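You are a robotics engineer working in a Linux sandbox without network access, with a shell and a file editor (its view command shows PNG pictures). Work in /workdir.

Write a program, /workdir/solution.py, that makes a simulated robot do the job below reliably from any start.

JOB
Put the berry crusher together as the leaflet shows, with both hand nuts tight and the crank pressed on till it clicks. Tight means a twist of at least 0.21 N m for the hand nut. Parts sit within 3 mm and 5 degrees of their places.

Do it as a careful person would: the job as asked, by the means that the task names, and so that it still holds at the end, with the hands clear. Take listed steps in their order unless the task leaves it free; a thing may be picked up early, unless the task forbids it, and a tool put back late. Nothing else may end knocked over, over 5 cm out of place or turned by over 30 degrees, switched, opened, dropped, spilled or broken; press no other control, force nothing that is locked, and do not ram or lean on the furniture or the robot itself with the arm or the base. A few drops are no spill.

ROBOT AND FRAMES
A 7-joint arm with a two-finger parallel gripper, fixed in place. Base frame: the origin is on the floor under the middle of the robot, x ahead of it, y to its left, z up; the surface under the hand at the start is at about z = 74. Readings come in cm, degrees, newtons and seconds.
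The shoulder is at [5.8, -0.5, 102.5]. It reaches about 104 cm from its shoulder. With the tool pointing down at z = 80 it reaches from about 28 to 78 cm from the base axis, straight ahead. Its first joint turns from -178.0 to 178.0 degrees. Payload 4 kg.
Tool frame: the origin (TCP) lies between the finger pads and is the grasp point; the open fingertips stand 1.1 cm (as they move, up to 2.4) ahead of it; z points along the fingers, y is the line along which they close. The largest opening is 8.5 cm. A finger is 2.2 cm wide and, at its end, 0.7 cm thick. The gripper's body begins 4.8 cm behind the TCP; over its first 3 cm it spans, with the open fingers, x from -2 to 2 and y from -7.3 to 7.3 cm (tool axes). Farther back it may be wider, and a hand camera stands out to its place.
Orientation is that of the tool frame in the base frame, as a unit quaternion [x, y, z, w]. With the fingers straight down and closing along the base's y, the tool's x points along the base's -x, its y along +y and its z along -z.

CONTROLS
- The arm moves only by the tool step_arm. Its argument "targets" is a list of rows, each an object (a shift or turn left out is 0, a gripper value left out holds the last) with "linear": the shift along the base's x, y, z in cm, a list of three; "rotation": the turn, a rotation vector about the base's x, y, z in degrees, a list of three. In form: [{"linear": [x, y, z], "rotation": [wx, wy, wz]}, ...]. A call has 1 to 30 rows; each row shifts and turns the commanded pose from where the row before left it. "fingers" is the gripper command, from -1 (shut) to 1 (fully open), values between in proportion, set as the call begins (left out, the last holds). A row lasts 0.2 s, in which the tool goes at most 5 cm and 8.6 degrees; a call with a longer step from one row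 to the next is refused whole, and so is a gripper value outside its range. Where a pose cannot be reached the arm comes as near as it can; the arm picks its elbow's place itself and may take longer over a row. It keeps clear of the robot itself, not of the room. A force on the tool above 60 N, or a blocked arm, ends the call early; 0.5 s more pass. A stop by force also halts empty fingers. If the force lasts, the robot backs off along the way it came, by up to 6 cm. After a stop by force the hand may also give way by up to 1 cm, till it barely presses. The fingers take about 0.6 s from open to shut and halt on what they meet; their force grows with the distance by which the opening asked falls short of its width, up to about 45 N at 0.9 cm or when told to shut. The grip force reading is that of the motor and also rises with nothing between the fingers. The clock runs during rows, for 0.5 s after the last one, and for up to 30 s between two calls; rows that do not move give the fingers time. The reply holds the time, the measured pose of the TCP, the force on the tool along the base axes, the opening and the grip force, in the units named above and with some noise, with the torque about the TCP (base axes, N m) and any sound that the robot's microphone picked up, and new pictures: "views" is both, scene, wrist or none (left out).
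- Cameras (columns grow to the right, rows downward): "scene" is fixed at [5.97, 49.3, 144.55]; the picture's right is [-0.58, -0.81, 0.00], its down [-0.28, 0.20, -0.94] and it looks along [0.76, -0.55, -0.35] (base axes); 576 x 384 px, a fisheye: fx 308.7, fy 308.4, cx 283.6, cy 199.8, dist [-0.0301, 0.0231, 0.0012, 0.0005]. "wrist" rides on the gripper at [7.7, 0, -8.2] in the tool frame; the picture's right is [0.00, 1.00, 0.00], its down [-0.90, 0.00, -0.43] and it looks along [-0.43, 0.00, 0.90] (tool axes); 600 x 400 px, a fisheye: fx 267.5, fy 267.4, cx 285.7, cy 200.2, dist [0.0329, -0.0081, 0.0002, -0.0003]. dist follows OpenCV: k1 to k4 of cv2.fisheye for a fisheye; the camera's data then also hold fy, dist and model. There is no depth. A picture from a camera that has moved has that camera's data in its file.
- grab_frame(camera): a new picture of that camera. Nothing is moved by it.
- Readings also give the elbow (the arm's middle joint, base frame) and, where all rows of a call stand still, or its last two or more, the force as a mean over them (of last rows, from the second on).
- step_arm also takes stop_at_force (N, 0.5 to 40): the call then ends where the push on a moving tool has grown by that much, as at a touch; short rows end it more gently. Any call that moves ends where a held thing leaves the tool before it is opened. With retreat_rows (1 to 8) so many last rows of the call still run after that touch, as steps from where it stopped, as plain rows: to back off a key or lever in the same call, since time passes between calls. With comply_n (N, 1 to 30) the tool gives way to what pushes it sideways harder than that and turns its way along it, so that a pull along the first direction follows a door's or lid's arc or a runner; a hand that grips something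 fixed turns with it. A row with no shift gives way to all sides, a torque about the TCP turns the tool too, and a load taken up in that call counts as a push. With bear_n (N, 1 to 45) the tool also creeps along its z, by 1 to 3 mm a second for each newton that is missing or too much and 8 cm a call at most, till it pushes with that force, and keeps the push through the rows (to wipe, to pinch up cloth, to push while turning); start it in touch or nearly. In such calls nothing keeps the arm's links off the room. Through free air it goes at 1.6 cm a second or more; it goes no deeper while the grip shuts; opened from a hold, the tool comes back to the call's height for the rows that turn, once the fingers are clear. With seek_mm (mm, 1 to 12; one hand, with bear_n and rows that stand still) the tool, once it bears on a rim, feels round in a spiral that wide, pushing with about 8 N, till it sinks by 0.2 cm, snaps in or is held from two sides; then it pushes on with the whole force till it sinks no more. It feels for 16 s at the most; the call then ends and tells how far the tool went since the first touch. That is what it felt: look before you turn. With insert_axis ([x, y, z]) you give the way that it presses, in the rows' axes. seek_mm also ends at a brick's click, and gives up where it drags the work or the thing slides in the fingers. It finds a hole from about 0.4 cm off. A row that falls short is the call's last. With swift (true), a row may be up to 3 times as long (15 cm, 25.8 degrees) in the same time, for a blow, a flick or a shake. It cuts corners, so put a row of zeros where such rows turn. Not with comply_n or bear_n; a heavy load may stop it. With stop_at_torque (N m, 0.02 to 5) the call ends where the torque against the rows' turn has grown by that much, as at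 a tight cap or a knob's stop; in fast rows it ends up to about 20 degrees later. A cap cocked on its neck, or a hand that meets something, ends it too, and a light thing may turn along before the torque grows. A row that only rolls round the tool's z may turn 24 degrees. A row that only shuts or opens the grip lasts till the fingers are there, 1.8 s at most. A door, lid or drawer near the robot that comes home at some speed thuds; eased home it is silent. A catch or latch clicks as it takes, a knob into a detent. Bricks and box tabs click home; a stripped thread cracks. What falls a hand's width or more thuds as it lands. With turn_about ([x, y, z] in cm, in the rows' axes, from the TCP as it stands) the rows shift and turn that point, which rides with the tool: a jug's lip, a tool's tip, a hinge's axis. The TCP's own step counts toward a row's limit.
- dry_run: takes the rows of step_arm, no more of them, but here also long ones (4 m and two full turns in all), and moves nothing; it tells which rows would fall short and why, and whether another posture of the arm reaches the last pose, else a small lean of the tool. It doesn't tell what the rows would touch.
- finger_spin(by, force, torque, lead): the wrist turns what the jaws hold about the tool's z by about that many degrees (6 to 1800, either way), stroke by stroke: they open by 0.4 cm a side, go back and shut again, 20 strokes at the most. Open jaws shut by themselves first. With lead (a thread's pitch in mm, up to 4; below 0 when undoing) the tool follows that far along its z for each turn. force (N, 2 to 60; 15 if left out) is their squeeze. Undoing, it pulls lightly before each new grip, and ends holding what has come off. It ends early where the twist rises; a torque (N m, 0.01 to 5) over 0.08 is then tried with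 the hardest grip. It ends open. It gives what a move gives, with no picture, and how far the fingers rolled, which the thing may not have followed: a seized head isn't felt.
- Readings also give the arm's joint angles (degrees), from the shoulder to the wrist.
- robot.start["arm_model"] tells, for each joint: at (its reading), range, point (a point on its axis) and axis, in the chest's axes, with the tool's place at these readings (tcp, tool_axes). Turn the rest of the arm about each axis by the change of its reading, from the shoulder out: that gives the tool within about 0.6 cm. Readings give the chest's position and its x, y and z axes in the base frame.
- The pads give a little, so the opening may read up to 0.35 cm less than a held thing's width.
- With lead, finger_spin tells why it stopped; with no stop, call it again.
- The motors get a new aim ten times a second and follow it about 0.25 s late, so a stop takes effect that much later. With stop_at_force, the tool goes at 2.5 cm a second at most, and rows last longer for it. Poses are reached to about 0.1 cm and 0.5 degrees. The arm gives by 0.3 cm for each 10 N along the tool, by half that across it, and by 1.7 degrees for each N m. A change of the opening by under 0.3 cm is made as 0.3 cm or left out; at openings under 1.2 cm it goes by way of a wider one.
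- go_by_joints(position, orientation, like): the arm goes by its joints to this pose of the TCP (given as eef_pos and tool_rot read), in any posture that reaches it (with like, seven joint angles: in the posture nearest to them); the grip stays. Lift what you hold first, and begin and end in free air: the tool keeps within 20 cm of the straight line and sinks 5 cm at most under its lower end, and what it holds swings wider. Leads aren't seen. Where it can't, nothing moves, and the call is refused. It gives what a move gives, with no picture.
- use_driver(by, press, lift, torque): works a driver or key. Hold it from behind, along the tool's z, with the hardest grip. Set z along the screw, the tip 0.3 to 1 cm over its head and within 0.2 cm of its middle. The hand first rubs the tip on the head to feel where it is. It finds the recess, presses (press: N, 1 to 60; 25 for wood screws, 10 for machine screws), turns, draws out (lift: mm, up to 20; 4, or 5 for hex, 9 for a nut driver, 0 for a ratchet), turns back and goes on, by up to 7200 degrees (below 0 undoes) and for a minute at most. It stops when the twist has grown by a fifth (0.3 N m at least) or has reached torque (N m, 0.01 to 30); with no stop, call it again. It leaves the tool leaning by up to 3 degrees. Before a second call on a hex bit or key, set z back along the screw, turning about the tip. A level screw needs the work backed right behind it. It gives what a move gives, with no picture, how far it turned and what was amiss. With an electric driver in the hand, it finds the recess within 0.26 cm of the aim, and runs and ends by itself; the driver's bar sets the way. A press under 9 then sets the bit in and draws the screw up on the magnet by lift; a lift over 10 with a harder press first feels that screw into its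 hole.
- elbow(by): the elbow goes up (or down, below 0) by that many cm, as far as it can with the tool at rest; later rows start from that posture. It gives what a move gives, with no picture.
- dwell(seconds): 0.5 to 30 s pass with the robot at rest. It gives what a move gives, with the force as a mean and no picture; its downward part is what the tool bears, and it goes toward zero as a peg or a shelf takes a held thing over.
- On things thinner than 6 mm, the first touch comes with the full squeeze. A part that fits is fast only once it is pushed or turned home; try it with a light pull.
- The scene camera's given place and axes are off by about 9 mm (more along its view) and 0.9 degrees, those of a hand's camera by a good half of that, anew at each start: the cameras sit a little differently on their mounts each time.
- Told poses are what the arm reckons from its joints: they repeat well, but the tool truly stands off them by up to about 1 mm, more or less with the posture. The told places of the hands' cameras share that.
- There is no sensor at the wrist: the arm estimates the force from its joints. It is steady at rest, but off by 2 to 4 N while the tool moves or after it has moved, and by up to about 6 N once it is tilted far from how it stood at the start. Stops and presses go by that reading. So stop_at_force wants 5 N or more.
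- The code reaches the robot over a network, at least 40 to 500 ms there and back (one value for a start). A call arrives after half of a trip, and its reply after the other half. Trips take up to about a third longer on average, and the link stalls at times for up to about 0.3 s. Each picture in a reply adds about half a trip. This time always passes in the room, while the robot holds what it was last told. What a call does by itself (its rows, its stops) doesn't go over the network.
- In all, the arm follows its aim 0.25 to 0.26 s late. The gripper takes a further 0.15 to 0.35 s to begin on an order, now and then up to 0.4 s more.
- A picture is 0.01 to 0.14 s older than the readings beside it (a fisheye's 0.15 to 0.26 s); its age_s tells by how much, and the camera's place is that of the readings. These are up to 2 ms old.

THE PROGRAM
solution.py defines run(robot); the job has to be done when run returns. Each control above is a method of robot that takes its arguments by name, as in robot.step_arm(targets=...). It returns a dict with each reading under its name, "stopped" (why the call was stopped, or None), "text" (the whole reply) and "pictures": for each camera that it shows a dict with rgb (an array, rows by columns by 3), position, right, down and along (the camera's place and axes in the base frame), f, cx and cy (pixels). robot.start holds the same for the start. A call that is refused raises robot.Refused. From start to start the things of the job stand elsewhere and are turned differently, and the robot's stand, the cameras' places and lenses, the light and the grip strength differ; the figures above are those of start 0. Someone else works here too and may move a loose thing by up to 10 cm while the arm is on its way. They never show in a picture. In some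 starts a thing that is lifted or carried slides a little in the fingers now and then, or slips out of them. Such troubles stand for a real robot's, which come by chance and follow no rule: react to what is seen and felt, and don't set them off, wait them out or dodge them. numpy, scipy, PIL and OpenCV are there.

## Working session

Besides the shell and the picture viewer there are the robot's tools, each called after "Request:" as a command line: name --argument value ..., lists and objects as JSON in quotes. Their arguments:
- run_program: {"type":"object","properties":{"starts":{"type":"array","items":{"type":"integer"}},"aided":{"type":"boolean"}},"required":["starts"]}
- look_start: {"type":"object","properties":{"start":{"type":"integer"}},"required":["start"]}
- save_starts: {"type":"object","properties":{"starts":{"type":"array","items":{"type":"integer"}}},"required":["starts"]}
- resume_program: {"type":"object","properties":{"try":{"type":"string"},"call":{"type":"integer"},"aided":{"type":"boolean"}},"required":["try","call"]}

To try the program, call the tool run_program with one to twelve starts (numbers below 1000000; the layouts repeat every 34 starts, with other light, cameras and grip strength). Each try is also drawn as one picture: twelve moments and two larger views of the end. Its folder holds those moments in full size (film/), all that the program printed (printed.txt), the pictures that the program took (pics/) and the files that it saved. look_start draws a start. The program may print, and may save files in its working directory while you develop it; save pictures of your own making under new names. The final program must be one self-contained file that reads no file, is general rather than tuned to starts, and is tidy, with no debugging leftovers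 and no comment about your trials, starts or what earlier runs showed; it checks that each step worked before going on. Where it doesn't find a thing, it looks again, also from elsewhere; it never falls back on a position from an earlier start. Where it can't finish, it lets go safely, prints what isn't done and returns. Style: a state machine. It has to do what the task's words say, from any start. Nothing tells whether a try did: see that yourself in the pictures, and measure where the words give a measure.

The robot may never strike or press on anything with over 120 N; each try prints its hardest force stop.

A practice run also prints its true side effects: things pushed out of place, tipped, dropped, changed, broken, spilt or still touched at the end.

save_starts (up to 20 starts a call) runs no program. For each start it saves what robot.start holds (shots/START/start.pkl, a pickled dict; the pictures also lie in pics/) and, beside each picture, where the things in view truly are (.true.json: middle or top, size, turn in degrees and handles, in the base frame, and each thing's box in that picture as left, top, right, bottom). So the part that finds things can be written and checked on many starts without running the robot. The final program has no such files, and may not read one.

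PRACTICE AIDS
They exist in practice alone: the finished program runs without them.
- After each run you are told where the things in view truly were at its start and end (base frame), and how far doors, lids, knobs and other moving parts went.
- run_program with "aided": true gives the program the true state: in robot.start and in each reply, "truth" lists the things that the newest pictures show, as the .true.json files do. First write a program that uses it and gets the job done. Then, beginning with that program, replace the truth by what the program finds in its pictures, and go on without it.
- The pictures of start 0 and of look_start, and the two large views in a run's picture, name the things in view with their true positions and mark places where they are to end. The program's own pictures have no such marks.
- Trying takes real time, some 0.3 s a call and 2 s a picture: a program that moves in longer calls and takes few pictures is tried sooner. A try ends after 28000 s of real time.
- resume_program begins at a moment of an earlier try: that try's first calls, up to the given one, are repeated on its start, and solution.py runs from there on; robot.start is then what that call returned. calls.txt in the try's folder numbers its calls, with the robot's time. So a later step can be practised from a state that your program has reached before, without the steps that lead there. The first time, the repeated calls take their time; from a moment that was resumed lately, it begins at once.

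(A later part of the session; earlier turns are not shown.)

```bash
cd /workdir && cat src/c_vision.py src/d_arm.py
```

```text
# -------------------------------------------------------------------- vision

def soft(value, low, high):
    """0 at low, 1 at high, linear in between."""
    return np.clip((value - low) / (high - low), 0, 1)


def smeared(image, size):
    return cv2.blur(cv2.blur(image, (size, size)), (size, size))


def sample(image, uv):
    count = uv[..., 0].size
    flat = np.resize(uv.astype(np.float32), (count // 1000 + 1, min(count, 1000), 2))
    got = cv2.remap(image, flat, None, cv2.INTER_LINEAR, borderMode=cv2.BORDER_REPLICATE)
    return got.reshape(-1, *image.shape[2:])[:count].reshape(uv.shape[:-1] + image.shape[2:])


def told_camera(picture):
    axes = np.array([picture['right'], picture['down'], picture['along']], float).T
    return pose(picture['position'], Rotation.from_matrix(axes).as_matrix())


class Rig:
    """What is known of the hand's camera and of the table under it."""

    def __init__(self, picture, tool):
        self.told = inv(tool) @ told_camera(picture)
        self.camera = self.told.copy()
        self.table_z = 74.0
        self.table_colour = None


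class View:
    """One picture of the hand's camera."""
    BINS = 8

    def __init__(self, rig, picture, width):
        self.rig, self.width = rig, round(min(max(width, 0.0), FULL_OPENING), 1)
        self.tool = told_camera(picture) @ inv(rig.told)
        self.focal = np.array([picture['f'], picture.get('fy', picture['f'])])
        self.middle = np.array([picture['cx'], picture['cy']])
        self.distortion = [float(k) for k in picture.get('dist', np.zeros(4))]
        self.rgb = np.asarray(picture['rgb'])
        self.size = np.array(self.rgb.shape[1::-1])

    @property
    def camera(self):
        return self.tool @ self.rig.camera

    def _stretch(self, angle):
        k, a2 = self.distortion, angle * angle
        return 1 + a2 * (k[0] + a2 * (k[1] + a2 * (k[2] + a2 * k[3])))

    def pixels(self, x, y, z):
        """Column and row of points given in the camera's axes."""
        radius = np.sqrt(x * x + y * y) + 1e-9
        angle = np.minimum(np.arctan2(radius, z), 1.7)
        scale = angle * self._stretch(angle) / radius
        return [c + f * w * scale for c, f, w in zip(self.middle.tolist(), self.focal.tolist(), (x, y))]

    def project(self, points):
        return np.stack(self.pixels(*np.moveaxis(apply(inv(self.camera), points), -1, 0)), axis=-1)

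    def on_level(self, uv, z):
        """Where the rays through these pixels meet a level plane."""
        p = (np.asarray(uv, float) - self.middle) / self.focal
        bent = np.linalg.norm(p, axis=-1, keepdims=True) + 1e-9
        angle = bent
        for _ in range(5):
            angle = bent / self._stretch(angle)
        ray = np.concatenate([p * np.sin(angle) / bent, np.cos(angle)], axis=-1) @ self.camera[:3, :3].T
        eye = self.camera[:3, 3]
        return eye + ray * (z - eye[2]) / np.minimum(ray[..., 2:], -1e-3)

    def shows(self, points, others=(), hand_margin=0.06):
        """Which points are in the picture and hidden neither by the hand nor by the other things."""
        uv = self.project(points)
        seen = ((uv > 5) & (uv < self.size - 6)).all(axis=1)
        seen &= np.linalg.norm((uv - self.middle) / self.focal, axis=1) < 1.07
        blockers = [(model, T, -0.03) for model, T in others]
        if hand_margin is not None:
            blockers += [(pads_model(self.width), self.tool, hand_margin),
                         (linkage_model(self.width), self.tool, hand_margin + 0.1)]
        for model, T, grow in blockers:
            if seen.any():
                back = inv(T)
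                seen[seen] = ~model.hides(apply(back, points[seen]), apply(back, self.camera[:3, 3]), grow)
        return seen

    def table(self):
        """The colour of the bare table in this picture."""
        pixels = self.rgb[:self.size[1] * 2 // 3:4, ::4].reshape(-1, 3).astype(np.float32) + 1
        tint = np.log(pixels[:, [0, 2]] / pixels[:, 1:2])
        bright = pixels[:, 1] > 0.6 * np.percentile(pixels[:, 1], 90)
        if self.rig.table_colour is None:
            like = bright & (tint[:, 0] - tint[:, 1] > 0.15) & (np.abs(tint[:, 0] - 0.08) < 0.2)
        else:
            known = np.log(self.rig.table_colour[[0, 2]] / self.rig.table_colour[1])
            like = bright & (np.linalg.norm(tint - known, axis=1) < 0.08)
        if like.sum() < 300:
            return np.median(pixels[bright], axis=0) if self.rig.table_colour is None else self.rig.table_colour
        return np.median(pixels[like], axis=0)

    def image(self):
        """Brightness and two stressed colour differences, on a scale where the table is 1."""
        rgb = cv2.GaussianBlur(self.rgb.astype(np.float32), (0, 0), 0.6) / self.table.astype(np.float32)
        mix = np.array([[0.3, 0.5, 0.2], [1.0, -1.0, 0.0], [0.6, 0.6, -1.2]], np.float32)
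        return cv2.transform(rgb, mix)

    def colours(self):
        """For each colour of the kit, how much each pixel looks like it."""
        rgb = cv2.GaussianBlur(self.rgb.astype(np.float32), (0, 0), 0.9) / self.table.astype(np.float32) + 0.03
        red, blue = np.log(rgb[..., 0] / rgb[..., 1]), np.log(rgb[..., 2] / rgb[..., 1])
        light = rgb[..., 1]
        bare = ((np.abs(red) < 0.06) & (np.abs(blue + 0.03) < 0.07) & (light > 0.5)).astype(np.float32)
        red, blue = (tint - smeared(tint * bare, 61) / (smeared(bare, 61) + 0.05) for tint in (red, blue))
        plain = soft(np.abs(red + 0.02), 0.2, 0.12)
        grey = soft(blue, 0.025, 0.075) * plain
        return {'green': soft(red, -0.13, -0.28),
                'red': soft(red, 0.25, 0.45) * soft(blue, -0.4, -0.25),
                'brass': soft(blue, -0.35, -0.6) * soft(red, 0.6, 0.45),
                'wood': soft(red - blue, 0.08, 0.2) * soft(blue, -0.6, -0.42) * soft(red, 0.4, 0.3),
                'black': plain * np.maximum(soft(light, 0.6, 0.42) * soft(blue, -0.08, 0.02),
                                            soft(light, 0.95, 0.65) * soft(blue, 0.05, 0.1)),
                'steel': grey * soft(light, 0.3, 0.5),
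                'white': grey * soft(light, 0.45, 0.65),
                'table': soft(np.hypot(red, blue), 0.075, 0.035) * soft(light, 0.4, 0.55)}

    def edge_maps(self):
        """For each direction, how clearly an edge with that normal runs near each pixel."""
        image = cv2.GaussianBlur(self.image, (0, 0), 0.7)
        gx, gy = cv2.Sobel(image, cv2.CV_32F, 1, 0) / 8, cv2.Sobel(image, cv2.CV_32F, 0, 1) / 8
        c, s = np.sum(gx * gx - gy * gy, axis=2), 2 * np.sum(gx * gy, axis=2)
        strength = np.sqrt(np.hypot(c, s))
        clear = soft(strength, 0.01, 0.045)
        maps = []
        for k in range(self.BINS):
            double = 2 * math.pi * k / self.BINS
            agree = (c * math.cos(double) + s * math.sin(double)) / (strength ** 2 + 1e-9)
            maps.append(cv2.GaussianBlur(clear * soft(agree, 0.3, 0.85), (0, 0), 1.0))
        return np.array(maps)


class Outline:
    """The edges and faces of a model that one view should show."""

    def __init__(self, view, model, T, others=(), hand_margin=0.06):
        self.view, self.model, self.T, self.context = view, model, T, (others, hand_margin)
        self.eye = apply(inv(T), view.camera[:3, 3])
        index, outer = model.edges_seen_from(self.eye)
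        seen = view.shows(apply(T, model.points[index]), others, hand_margin)
        self.share = seen.mean() if len(seen) else 0.0
        index, self.outer = index[seen], outer[seen]
        self.local = model.points[index]
        self.points = apply(T, self.local)
        self.uv = view.project(self.points)
        along = unit(view.project(apply(T, self.local + 0.01 * model.tangents[index])) - self.uv)
        self.normals = along[:, ::-1] * [1, -1]
        self.weights = np.where(self.outer, 1.0, 0.3)

    def faces(self):
        index = self.model.faces_seen_from(self.eye)
        index = index[::len(index) // 100 + 1]
        index = index[self.view.shows(apply(self.T, self.model.face_points[index]), *self.context)]
        return self.model.face_points[index], self.model.face_colours[index]

    def _pixels(self, local, shifts):
        back = inv(self.view.camera)
        points, shifts = apply(back @ self.T, local).astype(np.float32), (shifts @ back[:3, :3].T).astype(np.float32)
        u, v = self.view.pixels(*(points.T[:, None] + shifts.T[:, :, None]))
        return (np.clip(w + 0.5, 0, size - 1).astype(np.int32) for w, size in zip((u, v), self.view.size.tolist()))

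    def edge_scores(self, shifts):
        """How well the edges match at each of these small shifts, from 0 to 1."""
        some = slice(None, None, len(self.local) // 160 + 1)
        u, v = self._pixels(self.local[some], shifts)
        direction = np.arctan2(self.normals[some, 1], self.normals[some, 0]) / math.pi
        found = self.view.edge_maps[np.rint(direction * View.BINS).astype(int) % View.BINS, v, u]
        return found @ self.weights[some] / self.weights[some].sum()

    def colour_scores(self, shifts):
        local, colours = self.faces
        if not len(local):
            return np.zeros(len(shifts))
        u, v = self._pixels(local, shifts)
        return sum(self.view.colours[c][v[:, colours == c], u[:, colours == c]].sum(axis=1)
                   for c in set(colours)) / len(local)

    def offsets(self, reach):
        """Pixels from each sample to the nearest clear edge along its normal, and that edge's weight."""
        steps = np.arange(-reach - 1, reach + 1.01, 0.5)
        line = self.uv[:, None] + steps[:, None] * self.normals[:, None]
        side = self.normals[:, None, ::-1] * [1, -1]
        profile = sum(sample(self.view.image, line + k * side) for k in (-1, 0, 1)) / 3
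        slope = np.linalg.norm(profile[:, 2:] - profile[:, :-2], axis=2)
        peaks = (slope[:, 1:-1] >= slope[:, :-2]) & (slope[:, 1:-1] > slope[:, 2:])
        appeal = peaks * np.sqrt(slope[:, 1:-1]) * np.exp(-(steps[2:-2] / reach) ** 2)
        row, best = np.arange(len(slope)), appeal.argmax(axis=1) + 1
        before, top, after = slope[row, best - 1], slope[row, best], slope[row, best + 1]
        offset = steps[1:-1][best] + np.clip(0.25 * (before - after) / np.minimum(before - 2 * top + after, -1e-6),
                                             -0.25, 0.25)
        return offset, soft(top, 0.012, 0.05) * peaks.any(axis=1) * self.weights

    def slopes(self, origin, axes):
        """Pixels along the normals for each cm and degree that the thing moves about origin, in those axes."""
        push = np.stack([np.sum((self.view.project(self.points + 0.01 * a) - self.uv) * self.normals, axis=1)
                         for a in np.eye(3)], axis=1) / 0.01
        return np.hstack([push @ axes, np.radians(np.cross(self.points - origin, push)) @ axes])


def robust_step(slopes, offsets, weights, prior, drift, reach):
    """A least-squares step that discounts stray edges; prior holds each unknown's spread about -drift."""
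    stiffness, step = 1 / np.square(prior), np.zeros(len(prior))
    for scale in np.geomspace(reach, max(0.45, reach / 4), 6):
        w = weights / (1 + ((offsets - slopes @ step) / scale) ** 2) ** 2
        step = np.linalg.solve(slopes.T @ (slopes * w[:, None]) + np.diag(stiffness),
                               slopes.T @ (w * offsets) - stiffness * drift)
    return step


ON_TABLE = (1.0, 1.0, 0.001, 0.001, 0.001, 20.0)


def refine(views, model, T, spread, others=(), reaches=(4, 3, 2, 2), axes=np.eye(3), hand_margin=0.06):
    """Fit a model's pose to the edges in the views; spread is how far it may shift and turn in those axes."""
    drift = np.zeros(6)
    for reach in reaches:
        outlines = [o for o in (Outline(v, model, T, others, hand_margin) for v in views) if len(o.uv) > 5]
        if not outlines:
            break
        offsets, weights = np.concatenate([o.offsets(reach) for o in outlines], axis=1)
        slopes = np.vstack([o.slopes(T[:3, 3], axes) for o in outlines])
        step = robust_step(slopes, offsets, weights, np.array(spread, float), drift, reach)
        drift += step
        T = nudged(T, np.r_[axes @ step[:3], axes @ step[3:]])
    return T


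def agreement(views, model, T, others=(), hand_margin=0.06):
    """The shares of a model's outline and of its colours that the views bear out, and how much of it they show."""
    outlines = [o for o in (Outline(v, model, T, others, hand_margin) for v in views) if o.outer.sum() > 8]
    if not outlines:
        return 0.0, 0.0, 0.0
    hits = []
    for o in outlines:
        offset, weight = o.offsets(2.5)
        hits.append(((np.abs(offset) < 1.0) * np.minimum(1, 2 * weight))[o.outer])
    counts = [len(h) for h in hits]
    colour = np.average([o.colour_scores(np.zeros((1, 3)))[0] for o in outlines], weights=counts)
    return np.concatenate(hits).mean(), colour, max(o.share for o in outlines)


def search(views, model, starts, shifts, others=(), hand_margin=0.06):
    """Try each start pose at each shift. Gives (score, pose) for each start's best shift, the best first."""
    results = []
    for T in starts:
        total, weight = np.zeros(len(shifts)), 0.15
        for o in (Outline(v, model, T, others, hand_margin) for v in views):
            if len(o.uv) > 10:
                total += o.share * (o.edge_scores(shifts) + 0.7 * o.colour_scores(shifts))
                weight += o.share
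        results.append((total.max() / weight, pose(T[:3, 3] + shifts[total.argmax()], T[:3, :3])))
    return sorted(results, key=lambda r: -r[0])


def level_grid(reach, step):
    ticks = np.arange(-reach, reach + step / 2, step)
    return np.array([(x, y, 0) for x in ticks for y in ticks])


def find_pads(views):
    """Shift the camera on its mount until the finger pads are where the pictures show them."""
    rig, ticks = views[0].rig, np.arange(-2.1, 2.11, 0.15)
    shifts = np.array(list(itertools.product(ticks, repeat=3)))
    total = 0
    for view in views:
        o = Outline(view, pads_model(view.width), view.tool, [(linkage_model(view.width), view.tool)], None)
        turned = shifts @ view.tool[:3, :3].T
        total = total + o.edge_scores(turned) + 0.5 * o.colour_scores(turned)
    rig.camera[:3, 3] -= shifts[np.argmax(total)]


def calibrate(views, frame_model_, frame, reaches=(7, 5, 4, 3, 2, 2, 2)):
    """Fit the camera's mount and the frame's pose together, to the edges of the frame and the pads."""
    rig = views[0].rig
    prior = np.r_[np.full(3, 1.0), np.full(3, 2.0), 2, 2, 1, 0.02, 0.02, 10, np.full(3 * len(views), 0.012)]
    drift = np.zeros(len(prior))
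    for reach in reaches:
        blocks, measured = [], []
        for i, view in enumerate(views):
            tool = view.tool
            for o in (Outline(view, frame_model_, nudged(frame, np.r_[drift[12 + 3 * i:15 + 3 * i], 0, 0, 0])),
                      Outline(view, pads_model(view.width), tool, [(linkage_model(view.width), tool)], None)):
                if len(o.uv) < 10:
                    continue
                block = np.zeros((len(o.uv), len(prior)))
                block[:, :6] = -o.slopes(view.camera[:3, 3], tool[:3, :3])
                offsets, weights = o.offsets(reach)
                if o.model is frame_model_:
                    block[:, 6:12] = o.slopes(frame[:3, 3], np.eye(3))
                    block[:, 12 + 3 * i:15 + 3 * i] = block[:, 6:9]
                else:
                    weights = weights * o.outer
                blocks.append(block)
                measured.append((offsets, weights))
        step = robust_step(np.vstack(blocks), *np.concatenate(measured, axis=1), prior, drift, reach)
        drift += step
        rig.camera, frame = nudged(rig.camera, step[:6]), nudged(frame, step[6:12])
    return frame


def colour_patches(view, colour, z, least_area):
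    """Patches of a colour, as seen on a level plane: (middle, area in cm2), the largest first."""
    mask = (view.colours[colour] > 0.5).astype(np.uint8)
    count, labels, stats, middles = cv2.connectedComponentsWithStats(mask)
    found = []
    for k in np.flatnonzero(stats[1:, cv2.CC_STAT_AREA] >= 10) + 1:
        middle, right, below = view.on_level(middles[k] + [[0, 0], [1, 0], [0, 1]], z)
        area = stats[k, cv2.CC_STAT_AREA] * np.linalg.norm(np.cross(right - middle, below - middle))
        if area >= least_area and np.linalg.norm(middle - view.camera[:3, 3]) < 110:
            found.append((middle, area))
    return sorted(found, key=lambda f: -f[1])


# ----------------------------------------------------------------------- arm

DOWN = np.diag([1.0, -1.0, -1.0])


def pointing_down(position, heading, pitch=0.0):
    """A tool pose with the camera toward heading; pitch swings the fingers away from the camera's side."""
    return pose(position, rot(Z * heading) @ rot(Y * pitch) @ DOWN)


class Kinematics:
    """The arm's joints, to tell beforehand which poses it reaches with its elbow up."""
    STRETCH = 71.8

    def __init__(self, start):
        model = start['arm_model']
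        chest = pose(start['chest position'], np.array(start['chest axes'], float).T)
        self.zero, self.limits = np.array(model['at']), np.array(model['range'])
        self.points, self.axes = apply(chest, model['point']), unit(np.array(model['axis']) @ chest[:3, :3].T)
        self.tool = chest @ pose(model['tcp'], Rotation.from_matrix(np.array(model['tool_axes']).T).as_matrix())
        self.shoulder = np.array([*self.points[0, :2], self.points[1, 2]])
        self.hand_length = (self.tool[:3, 3] - self.points[5]) @ self.tool[:3, 2]

    def forward(self, joints):
        turns = rot(self.axes * (joints - self.zero)[:, None])
        T, points, axes = np.eye(4), [], []
        for point, axis, turn in zip(self.points, self.axes, turns):
            points.append(apply(T, point))
            axes.append(T[:3, :3] @ axis)
            T = T @ pose(point - turn @ point, turn)
        T = T @ self.tool
        axes = np.array(axes)
        return T, np.hstack([np.radians(np.cross(axes, T[:3, 3] - np.array(points))), axes]).T

    def azimuth(self, position):
        return bearing_of(position - self.shoulder)

    def radius(self, position):
        return np.linalg.norm((position - self.shoulder)[:2])

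    def stretch(self, T):
        return np.linalg.norm(T[:3, 3] - self.hand_length * T[:3, 2] - self.shoulder)

    def joints(self, T):
        """The joint angles for a pose, or None where one would come near its end."""
        if self.stretch(T) > self.STRETCH + 0.5:
            return None
        azimuth = self.azimuth(T[:3, 3])
        q = np.array([azimuth, 45, 0, 75, 0, 60, wrap(yaw_of(T) - azimuth)], float)
        free = [0, 1, 3, 4, 5, 6]
        for _ in range(25):
            now, slopes = self.forward(q)
            error = between(now, T)
            if np.abs(error).max() < 0.05:
                q[6] = wrap(q[6])
                room = np.minimum(q - self.limits[:, 0], self.limits[:, 1] - q)
                return q if (room > [10, 10, 10, 6, 100, 5, 14]).all() and q[5] > 12 else None
            step = np.linalg.lstsq(slopes[:, free], error, rcond=None)[0]
            q[free] += step * min(1.0, 25 / np.abs(step).max())
        return None

    def leaned_to_reach(self, T):
        """The pose, with the fingers swung outward as far as it takes to reach it."""
        axis = rot(Z * self.azimuth(T[:3, 3])) @ -Y
        for lean in np.arange(0, 45, 0.5):
            leaned = pose(T[:3, 3], rot(axis * lean) @ T[:3, :3])
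            if self.stretch(leaned) <= self.STRETCH:
                break
        return leaned

    def _polar(self, T):
        p, azimuth = T[:3, 3], self.azimuth(T[:3, 3])
        swing = np.cross(-Z, T[:3, 2])
        swing = unit(swing) * math.degrees(math.acos(min(1.0, -T[2, 2])))
        heading = yaw_of(rot(-swing) @ T[:3, :3])
        return np.r_[self.radius(p), azimuth, p[2], wrap(heading - azimuth), (rot(-Z * azimuth) @ swing)[:2]]

    def _pose(self, polar):
        radius, azimuth, z, roll, *swing = polar
        outward = rot(Z * azimuth)
        position = np.r_[(self.shoulder + radius * outward[:, 0])[:2], z]
        return pose(position, outward @ rot([*swing, 0]) @ rot(Z * roll) @ DOWN)

    def route(self, start, goal, height, inner=60.0):
        """Poses that go up to a height, round the shoulder at no more than the inner radius, and down."""
        a, b = self._polar(start), self._polar(goal)
        top_a, top_b = a.copy(), b.copy()
        top_a[2], top_b[2] = max(a[2], height), max(b[2], height)
        in_a, in_b = top_a.copy(), top_b.copy()
        if abs(a[1] - b[1]) > 12 or abs(a[3] - b[3]) > 45:
            in_a[0], in_b[0] = min(a[0], inner), min(b[0], inner)
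        corners, poses = [a, top_a, in_a, in_b, top_b, b], []
        for p, q in zip(corners, corners[1:]):
            change = np.abs(q - p)
            count = math.ceil(max(math.hypot(change[0], change[2], math.radians(change[1]) * max(p[0], q[0])) / 3.5,
                                  (change[1] + change[3]) / 7.5, change[4:].max() / 4) - 1e-3)
            poses += [self.leaned_to_reach(self._pose(p + (q - p) * (k + 1) / count)) for k in range(count)]
        return poses[:-1] + [goal]


class Blocked(Exception):
    """A move through free air met something or fell short."""


class Arm:
    """Moves and readings. The tool's pose is kept in line with the camera's told place."""

    def __init__(self, robot):
        self.robot, self.kinematics = robot, Kinematics(robot.start)
        self.correction, self.heard, self.view = np.zeros(6), '', None
        self._note(robot.start, with_picture=False)
        self.rig = Rig(robot.start['pictures']['wrist'], self.tool)
        self.commanded = self.reading

    def _note(self, reply, with_picture=True):
        self.reply, self.width = reply, reply['width']
        self.reading = pose(reply['eef_pos'], Rotation.from_quat(reply['tool_rot']).as_matrix())
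        self.force = np.array(reply.get('mean force', reply['wrist_force']), float)
        self.heard += ' '.join(line for line in reply['text'].lower().splitlines() if 'click' in line or 'crack' in line)
        if with_picture and 'wrist' in reply['pictures']:
            self.view = View(self.rig, reply['pictures']['wrist'], self.width)
            self.correction = between(self.reading, self.view.tool)
        return reply

    @property
    def tool(self):
        return nudged(self.reading, self.correction)

    @property
    def aim(self):
        return nudged(self.commanded, self.correction)

    def call(self, control, **arguments):
        """A control that moves the arm in its own way."""
        reply = self._note(getattr(self.robot, control)(**arguments))
        self.commanded = self.reading
        return reply

    def follow(self, poses, pace=4.5, opening=None, look=False, **options):
        """Go through the poses, by at most pace cm a row. Gives the reason if the robot stopped."""
        rows, last = [], self.aim
        for T in poses:
            change = between(last, T)
            count = max(1, math.ceil(max(np.linalg.norm(change[:3]) / pace, np.linalg.norm(change[3:]) / 8.4) - 1e-6))
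            rows += [{'linear': (change[:3] / count).tolist(), 'rotation': (change[3:] / count).tolist()}] * count
            last = T
        rows += [{}] * (2 * look if rows else 1)
        if opening is not None:
            options['fingers'] = float(np.clip(2 * opening / FULL_OPENING - 1, -1, 1))
        goal = nudged(last, -self.correction)
        for k in range(0, len(rows), 30):
            views = 'wrist' if look and k + 30 >= len(rows) else 'none'
            reply = self._note(self.robot.step_arm(targets=rows[k:k + 30], views=views, **options))
            why = reply['stopped'] or ('out of reach' if 'out of reach' in reply['text'] else None)
            if why:
                self.commanded = self.reading
                return why
        self.commanded = goal
        return None

    def move(self, *poses, **options):
        """A move through free air. Gives the picture, if one is asked for."""
        why = self.follow(poses, **options)
        miss = between(self.commanded, self.reading)
        self.commanded = nudged(self.commanded, miss * (0.3 if np.linalg.norm(miss[:3]) < 0.25 else 1))
        distance, angle = apart(self.tool, poses[-1])
        if distance > 1.0 or angle > 4:
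            raise Blocked(why or 'the arm fell short')
        return self.look() if why and options.get('look') else self.view

    def look(self, opening=None):
        self.follow([], opening=opening, look=True)
        return self.view

    def fingers(self, opening):
        self.follow([], opening=opening)

    def raise_elbow(self):
        if abs(self.reply['joint angles'][2]) > 25:
            self.call('elbow', by=15)
```

```bash
cd /workdir && cat src/e_scene.py src/f_plan.py
```

```text
# ------------------------------------------------------- things on the table

class Thing:
    """A part or holder: its model, the colour and height that give it away, and its pose once found."""

    def __init__(self, name, model, colour, height, period=360):
        self.name, self.model, self.colour, self.height, self.period = name, model, colour, height, period
        self.pose, self.holder, self.in_holder, self.fitted = None, None, None, False

    def held_by(self, holder, T):
        self.holder, self.in_holder = holder, T
        return self

    @property
    def middle(self):
        return apply(self.pose, self.model.centre)


class Scene:
    """Everything that stands on the table, and the search for it in the pictures."""
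    CELL = 0.5

    def __init__(self):
        self.frame = Thing('frame', frame_model(), 'green', 6)
        self.leaflet = Thing('leaflet', leaflet_model(), 'white', 0)
        cradle = Thing('cradle', cradle_model(), 'wood', 1.5)
        rest = Thing('crank rest', rest_model(), 'red', 8.8)
        stand = Thing('board stand', stand_model(), 'wood', 2.4, 180)
        bearing, board, keeper, nut = bearing_model(), board_model(), keeper_model(), nut_model()
        self.things = [
            self.frame, self.leaflet, Thing('hopper', hopper_model(), 'red', 3.6, 180), cradle, rest, stand,
            Thing('idle roller', roller_model('black', 8.15), 'black', 3, 180).held_by(cradle, pose((-3.8, 0, 3.2))),
            Thing('drive roller', roller_model('steel', 10.15), 'steel', 3).held_by(cradle, pose((3.8, 0, 3.2))),
            Thing('crank', crank_model(), 'red', 1.3).held_by(rest, pose((0, 0, 8.3))),
            *(Thing('board', board, 'white', 0.4, 180).held_by(stand, pose((s * 2.21, 0, 0.8))) for s in SIGNS),
            *(Thing('bearing', bearing, 'brass', 1.8, 180) for _ in range(4)),
            *(Thing('nut', nut, 'black', 2.4, 72) for _ in range(2)),
            *(Thing('keeper', keeper, 'steel', 1.6, 180) for _ in range(2))]
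        self.cells = self.bare = self.top = None
        self.sights = weakref.WeakKeyDictionary()

    def named(self, name):
        return [t for t in self.things if t.name == name]

    def members(self, holder):
        return [t for t in self.things if t.holder is holder]

    def missing(self):
        return [t for t in self.things if t.pose is None and t.holder is None]

    def others(self, *but, near=None, within=30.0):
        """(model, pose) of all that is found, but for the things named."""
        return [(t.model, t.pose) for t in self.things if t.pose is not None and t not in but
                and (near is None or np.linalg.norm(t.middle - near) < within + t.model.radius)]

    def put(self, thing, T):
        thing.pose = T
        for member in self.members(thing):
            member.pose = None if T is None else T @ member.in_holder

    def whole_model(self, thing):
        """The thing with all that it holds."""
        members = [(m.model, m.in_holder) for m in self.members(thing)]
        return group_model((thing.model, np.eye(4)), *members) if members else thing.model

    def open_cells(self, view, others):
        """The cells of the table's grid that a view shows."""
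        points = self.cells.reshape(-1, 3) + Z
        known = self.sights.setdefault(view, {})
        if not known:
            index = np.flatnonzero(np.linalg.norm(points - view.camera[:3, 3], axis=1) < 60)
            known['all'] = index[view.shows(points[index])]
        index, hidden = known['all'], np.zeros(len(known['all']), bool)
        for model, T in others:
            if T.tobytes() not in known:
                known[T.tobytes()] = model.hides(apply(inv(T), points[index]), apply(inv(T), view.camera[:3, 3]), 0.3)
            hidden |= known[T.tobytes()]
        return index[~hidden]

    def heat(self, views, colour, height, others):
        """A map of the table: how much each spot, at that height, shows the colour in all views of it."""
        points = self.cells.reshape(-1, 3) + height * Z
        total, weight = np.zeros(len(points)), np.full(len(points), 0.05)
        for view in views:
            index = self.open_cells(view, others)
            if len(index):
                nearness = (30 / np.linalg.norm(points[index] - view.camera[:3, 3], axis=1)) ** 3
                total[index] += nearness * sample(view.colours[colour], view.project(points[index]))
                weight[index] += nearness
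        return (total / weight).reshape(self.cells.shape[:2]).astype(np.float32)

    def map_table(self, views):
        """Lay a grid round the frame, and mark where it shows bare table."""
        ticks = [np.arange(-half, half, self.CELL) for half in (45, 70)]
        local = np.stack([*np.meshgrid(*ticks, indexing='ij'), np.zeros((len(ticks[0]), len(ticks[1])))], axis=-1)
        self.cells = apply(self.frame.pose, local)
        self.bare = self.heat(views, 'table', 0, [(self.frame.model, self.frame.pose)])
        clear = cv2.morphologyEx((self.bare > 0.6).astype(np.uint8), cv2.MORPH_OPEN, np.ones((5, 5)))
        _, labels, stats, _ = cv2.connectedComponentsWithStats(clear)
        rows, columns = np.nonzero(labels == 1 + stats[1:, cv2.CC_STAT_AREA].argmax())
        self.top = np.zeros(self.bare.shape, bool)
        self.top[rows.min() + 3:rows.max() - 2, columns.min() + 6:columns.max() - 3] = True

    def on_map(self, image, points):
        local = apply(inv(self.frame.pose), points)[..., :2] - apply(inv(self.frame.pose), self.cells[0, 0])[:2]
        cell = np.clip(np.rint(local / self.CELL).astype(int), 0, np.array(image.shape) - 1)
        return image[cell[..., 0], cell[..., 1]]

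    def find_leaflet(self, views):
        """Its foot is the one long straight edge with bare table in front and at both ends."""
        along = np.linspace(-19.5, 19.5, 27)
        front = [(x, y, 0) for x in (-0.5, -2) for y in along]
        ends = [(x, s * y, 0) for x in (0.5, 1.5) for y in (22, 23.5) for s in SIGNS]
        sheet = [(x, y, 0) for x in (0.5, 2) for y in along]
        shifts = (level_grid(16, 0.5) + 22 * X) @ self.frame.pose[:3, :3].T
        best = (-np.inf, None)
        for yaw in range(-40, 41, 2):
            T = self.frame.pose @ pose(turn=yaw)
            score = sum(w * self.on_map(self.bare, apply(T, p) + shifts[:, None]).mean(axis=1)
                        for w, p in ((1, front), (0.5, ends), (-1.5, sheet)))
            best = max(best, (score.max(), nudged(T, np.r_[shifts[score.argmax()], 0, 0, 0])), key=lambda b: b[0])
        if best[0] > 0.5:
            self.leaflet.pose = refine(views, self.leaflet.model, best[1], ON_TABLE, self.others(self.leaflet))
            local = apply(inv(self.leaflet.pose), self.cells)
            self.top &= (local[..., 0] < -1.5) | (np.abs(local[..., 1]) > 23)

    def spots(self, views, thing, model, others, near=None):
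        """The likeliest places of a thing, going by its colour."""
        size = max(3, round(0.9 * min(np.ptp(model.vertices[:, :2], axis=0)) / self.CELL) | 1)
        heat = self.heat(views, thing.colour, thing.height, others) * self.top
        if near is not None:
            heat *= np.linalg.norm((self.cells - near)[..., :2], axis=2) < 15
        heat, found = smeared(heat, size) - smeared(heat, 3 * size), []
        while len(found) < 8 and heat.max() > max(0.03, 0.15 * found[0][1] if found else 0):
            found.append((self.cells[np.unravel_index(heat.argmax(), heat.shape)], heat.max()))
            heat[np.linalg.norm(self.cells - found[-1][0], axis=2) < max(2.5, 0.8 * model.radius)] = 0
        return [spot for spot, _ in found]

    def match(self, views, model, period, spot, others, stances=(np.eye(4),)):
        """The best fit of a model standing near a spot: (quality from 0 to 1, pose)."""
        probe = spot + (model.face_points[::len(model.face_points) // 30 + 1] - model.centre * [1, 1, 0])
        merit = [v.shows(probe, others).mean() ** 2 / np.linalg.norm(v.camera[:3, 3] - spot) for v in views]
        views = [views[k] for k in np.argsort(merit)[::-1][:3]]
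        span = np.linalg.norm(np.ptp(model.vertices[:, :2], axis=0)) / 2
        yaws = np.arange(0, period, min(15, math.degrees(0.7 / span)))
        starts = [pose(spot, yaw) @ stance for stance in stances for yaw in yaws]
        rough = search(views[:1], model, starts, level_grid(0.8 + 0.3 * span, 0.25 + 0.02 * span), others)
        best = (0.0, None)
        for _, T in search(views, model, [T for _, T in rough[:8]], level_grid(0.6, 0.2), others)[:2]:
            T = refine(views, model, T, ON_TABLE, others)
            inner = apply(T, model.face_points - 0.12 * model.face_normals)
            if any(other.contains(apply(inv(at), inner)).mean() > 0.1 for other, at in others):
                continue
            edges, colour, share = agreement(views, model, T, others)
            best = max(best, ((0.65 * edges + 0.35 * colour) * min(1.0, share / 0.6), T), key=lambda b: b[0])
        return best

    def find(self, views, thing, near=None):
        """Search the views for one thing that isn't found yet."""
        model = self.whole_model(thing)
        others = self.others(thing, *self.members(thing))
        best = (FAIR_FIT, None)
        for spot in self.spots(views, thing, model, others, near):
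            close = self.others(thing, *self.members(thing), near=spot, within=15)
            best = max(best, self.match(views, model, thing.period, spot, close), key=lambda b: b[0])
            if best[0] > GOOD_FIT:
                break
        self.put(thing, best[1])
        thing.quality = best[0]
        return best[1] is not None

    def confirm(self, views, thing):
        """Fit a thing anew near its known pose. Gives False if the views don't show it there."""
        others = self.others(thing, near=thing.middle, within=10)
        T = search(views, thing.model, [thing.pose], level_grid(0.4, 0.1), others)[0][1]
        T = refine(views, thing.model, T, ON_TABLE, others)
        edges, colour, share = agreement(views, thing.model, T, others)
        thing.quality = (edges, colour, share)
        if 0.65 * edges + 0.35 * colour < FAIR_FIT:
            return False
        thing.pose = T
        return True


FAIR_FIT, GOOD_FIT = 0.5, 0.72


# ------------------------------------------------------------ grasp planning

# heading: of the tool's x in the part's axes; point: the middle of the pinch; depth: of the fingertips beyond it;
# round_: the pinch may be rolled about the part's own axis; final: the part can be fitted with this grip.
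Grip = collections.namedtuple('Grip', 'heading point depth width opening round_ final', defaults=(False, True))

GRIPS = {
    'bearing': (Grip(90, (0, 0, 2.3), 1.1, 2.0, 3.8), Grip(0, (0, 0, 2.0), 1.0, 3.1, 4.8, final=False)),
    'board': (Grip(90, (0, 0, 4.5), 1.0, 0.45, 2.2),),
    'idle roller': (Grip(90, (0, 0, 0), 0.5, 4.38, 5.8, True),),
    'drive roller': (Grip(90, (0, 0, 0), 0.5, 4.38, 5.8, True),),
    'keeper': (Grip(90, (0, 0, 1.45), 0.42, 1.8, 3.4),),
    'nut': (Grip(90, (0.09, 0, 2.0), 0.8, 2.57, 4.2),),
    'hopper': (Grip(0, (0, 0, 5.9), 1.2, 7.6, FULL_OPENING),),
    'crank': (Grip(90, (0, -0.1, 0), 0.42, 2.6, 4.2, True),)}

# place: the part's pose in the frame's axes; way: the direction in which it goes in;
# entry: how far before its place it can first touch; short: how far before its place the fingers must let go.
Step = collections.namedtuple('Step', 'name place entry short way', defaults=(0.0, -Z))

STEPS = (
    *(Step('bearing', pose((sx * NOTCH_X, sy * WALL_Y, NOTCH_FLOOR), 90), 3.3) for sx, sy in CORNERS),
    *(Step('board', pose((sx * GROOVE_X, 0, GROOVE_FLOOR)), 5.55) for sx in SIGNS),
    Step('idle roller', pose((NOTCH_X, 0, SHAFT_Z)), 3.8, 2.1),
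    Step('drive roller', pose((-NOTCH_X, 0, SHAFT_Z)), 3.8, 2.1),
    *(Step('keeper', pose((0, sy * WALL_Y, 10.3), 90), 2.2) for sy in SIGNS),
    *(Step('nut', pose((0, sy * WALL_Y, 12.2)), 1.2) for sy in SIGNS),
    Step('hopper', pose((0, 0, WALL_TOP)), 3.1),
    Step('crank', pose((-NOTCH_X, -9.75, SHAFT_Z)), 1.8, way=Y))

# pick: the tool's pose on the table; in_hand: the part's pose in the tool frame; goal: where the part is to go.
Plan = collections.namedtuple('Plan', 'thing grip pick in_hand goal final')


def backed(T, way, distance):
    return pose(T[:3, 3] - way * distance, T[:3, :3])


def lean_of(tool):
    return 180 - tilt_of(tool)


def pinch(grip, flip, pitch, roll):
    """The tool's pose in a part's axes."""
    heading = grip.heading + flip
    R = rot(rot(Z * heading) @ X * roll) @ pointing_down((0, 0, 0), heading, pitch)[:3, :3]
    return pose(grip.point - R[:, 2] * (fingertip(grip.width) - grip.depth), R)


class Planner:
    """Chooses grasps that the arm reaches and that keep the hand clear of everything else."""
    RELEASE = 0.8

    def __init__(self, kinematics, scene):
        self.kinematics, self.scene = kinematics, scene

    def clearance(self, tool, width, *but):
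        """The gap between the hand and the nearest thing or the table."""
        points = apply(tool, hand_points(round(width, 1)))
        gap = points[:, 2].min() - self.scene.frame.pose[2, 3]
        for model, T in self.scene.others(*but):
            local = apply(inv(T), points)
            local = local[np.linalg.norm(local - model.centre, axis=1) < model.radius + 1.5]
            if len(local):
                gap = min(gap, model.depth(local).min())
        return gap

    def reaches(self, *poses):
        return all(self.kinematics.stretch(T) <= Kinematics.STRETCH for T in poses) \
            and self.kinematics.joints(poses[0]) is not None

    def can_pick(self, thing, grip, tool):
        """Gives the gap that is left round the hand, below zero where it can't be done."""
        if not self.reaches(tool, backed(tool, -Z, 4), backed(tool, tool[:3, 2], 6)):
            return -1.0
        return min(self.clearance(backed(tool, tool[:3, 2], d), grip.opening, thing) for d in (0, 2.5, 6))

    def can_fit(self, thing, step, grip, in_hand, goal):
        way = self.scene.frame.pose[:3, :3] @ step.way
        tool = backed(goal @ inv(in_hand), way, step.short)
        if lean_of(tool) > (1 if thing.name == 'nut' else 33):
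            return False
        hover = backed(tool, way, step.entry - step.short + 0.6)
        return self.reaches(tool, hover) and all(
            self.clearance(T, min(FULL_OPENING, grip.width + self.RELEASE), thing) > -0.02 for T in (tool, hover))

    def goals(self, thing, step):
        """The part's place, in each of the ways round that fit."""
        turns = range(0, 360, 18) if thing.name == 'nut' else range(0, 360, thing.period)
        return [self.scene.frame.pose @ step.place @ pose(turn=turn) for turn in turns]

    def grasps(self, thing):
        """All pinches that come from above, as (cost, grip, tool's pose, part's pose in the hand)."""
        found = []
        for grip in GRIPS[thing.name]:
            rolls = (0, 10, -10, 20, -20, 30, -30) if grip.round_ else (0, 7, -7, 14, -14, 21, -21)
            for spin, flip, pitch, roll in itertools.product(range(0, 360, 72 if thing.name == 'nut' else 360),
                                                             (0, 180), range(-180, 180, 6), rolls):
                tool = thing.pose @ pose(turn=spin) @ pinch(grip, flip, pitch, roll)
                if lean_of(tool) < 48:
                    kept = roll if thing.name == 'crank' else 0
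                    cost = lean_of(tool) + (0 if grip.round_ else 2.5 * abs(roll))
                    found.append((cost, grip, tool, inv(pinch(grip, flip, pitch, kept))))
        return found

    def twist(self, tool):
        """How far the last joint stands from its middle."""
        return abs(wrap(yaw_of(tool) - self.kinematics.azimuth(tool[:3, 3])))

    def plan(self, thing, step):
        """The best grasp with which the part can be fitted, or else set down where it can be grasped anew."""
        options = []
        for cost, grip, tool, in_hand in self.grasps(thing):
            cost += 0.03 * self.twist(tool)
            options.append((cost + 60, grip, tool, in_hand, None))
            for goal in self.goals(thing, step) if grip.final else ():
                end = goal @ inv(in_hand)
                if lean_of(end) < (1 if thing.name == 'nut' else 33):
                    options.append((cost + self.awkwardness(step, end), grip, tool, in_hand, goal))
        gaps, best = {}, (np.inf, None)
        for cost, grip, tool, in_hand, goal in sorted(options, key=lambda o: o[0]):
            if cost >= best[0]:
                break
            if id(tool) not in gaps:
                gaps[id(tool)] = self.can_pick(thing, grip, tool)
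            cost += 40 * max(0.0, 0.7 - gaps[id(tool)])
            if gaps[id(tool)] < 0.1 or cost >= best[0]:
                continue
            if goal is None:
                spot = self.spot_for(thing, grip, in_hand)
                if spot is not None:
                    best = (cost, Plan(thing, grip, tool, in_hand, spot, False))
            elif self.can_fit(thing, step, grip, in_hand, goal):
                best = (cost, Plan(thing, grip, tool, in_hand, goal, True))
        return best

    def awkwardness(self, step, tool):
        if step.name == 'crank':
            wanted = self.scene.frame.pose @ pointing_down((0, 0, 0), -90, 12)
            return 1.5 * apart(wanted, pose(turn=tool[:3, :3]))[1]
        return lean_of(tool) + 0.1 * self.twist(tool)

    def spot_for(self, thing, grip, in_hand):
        """A pose on bare table, upright and in easy reach, at which the part can be set down from this grasp."""
        scene = self.scene
        if thing.name not in ('bearing', 'keeper', 'nut', 'hopper'):
            return None
        room = cv2.distanceTransform((scene.bare > 0.5).astype(np.uint8), cv2.DIST_L2, 5) * scene.CELL
        for other in scene.things:
            if other.pose is not None and other is not thing and other is not scene.leaflet:
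                room = np.minimum(room, np.linalg.norm((scene.cells - other.middle)[..., :2], axis=2)
                                  - other.model.radius)
        radius = np.linalg.norm((scene.cells - self.kinematics.shoulder)[..., :2], axis=2)
        cost = np.linalg.norm(scene.cells - thing.middle, axis=2) - 4 * np.minimum(room, thing.model.radius + 5)
        cost[(room < thing.model.radius + 1) | (radius < 40) | (radius > 66)] = np.inf
        for _ in range(6):
            spot = scene.cells[np.unravel_index(cost.argmin(), cost.shape)]
            if not np.isfinite(cost.min()):
                break
            goals = [pose(spot, self.kinematics.azimuth(spot) + yaw) for yaw in range(0, 360, 30)]
            for goal in sorted(goals, key=lambda g: self.twist(g @ inv(in_hand))):
                tool = goal @ inv(in_hand)
                if lean_of(tool) < 48 and self.can_pick(thing, grip, tool) > 0.1:
                    return goal
            cost[np.linalg.norm(scene.cells - spot, axis=2) < 4] = np.inf
        return None
```

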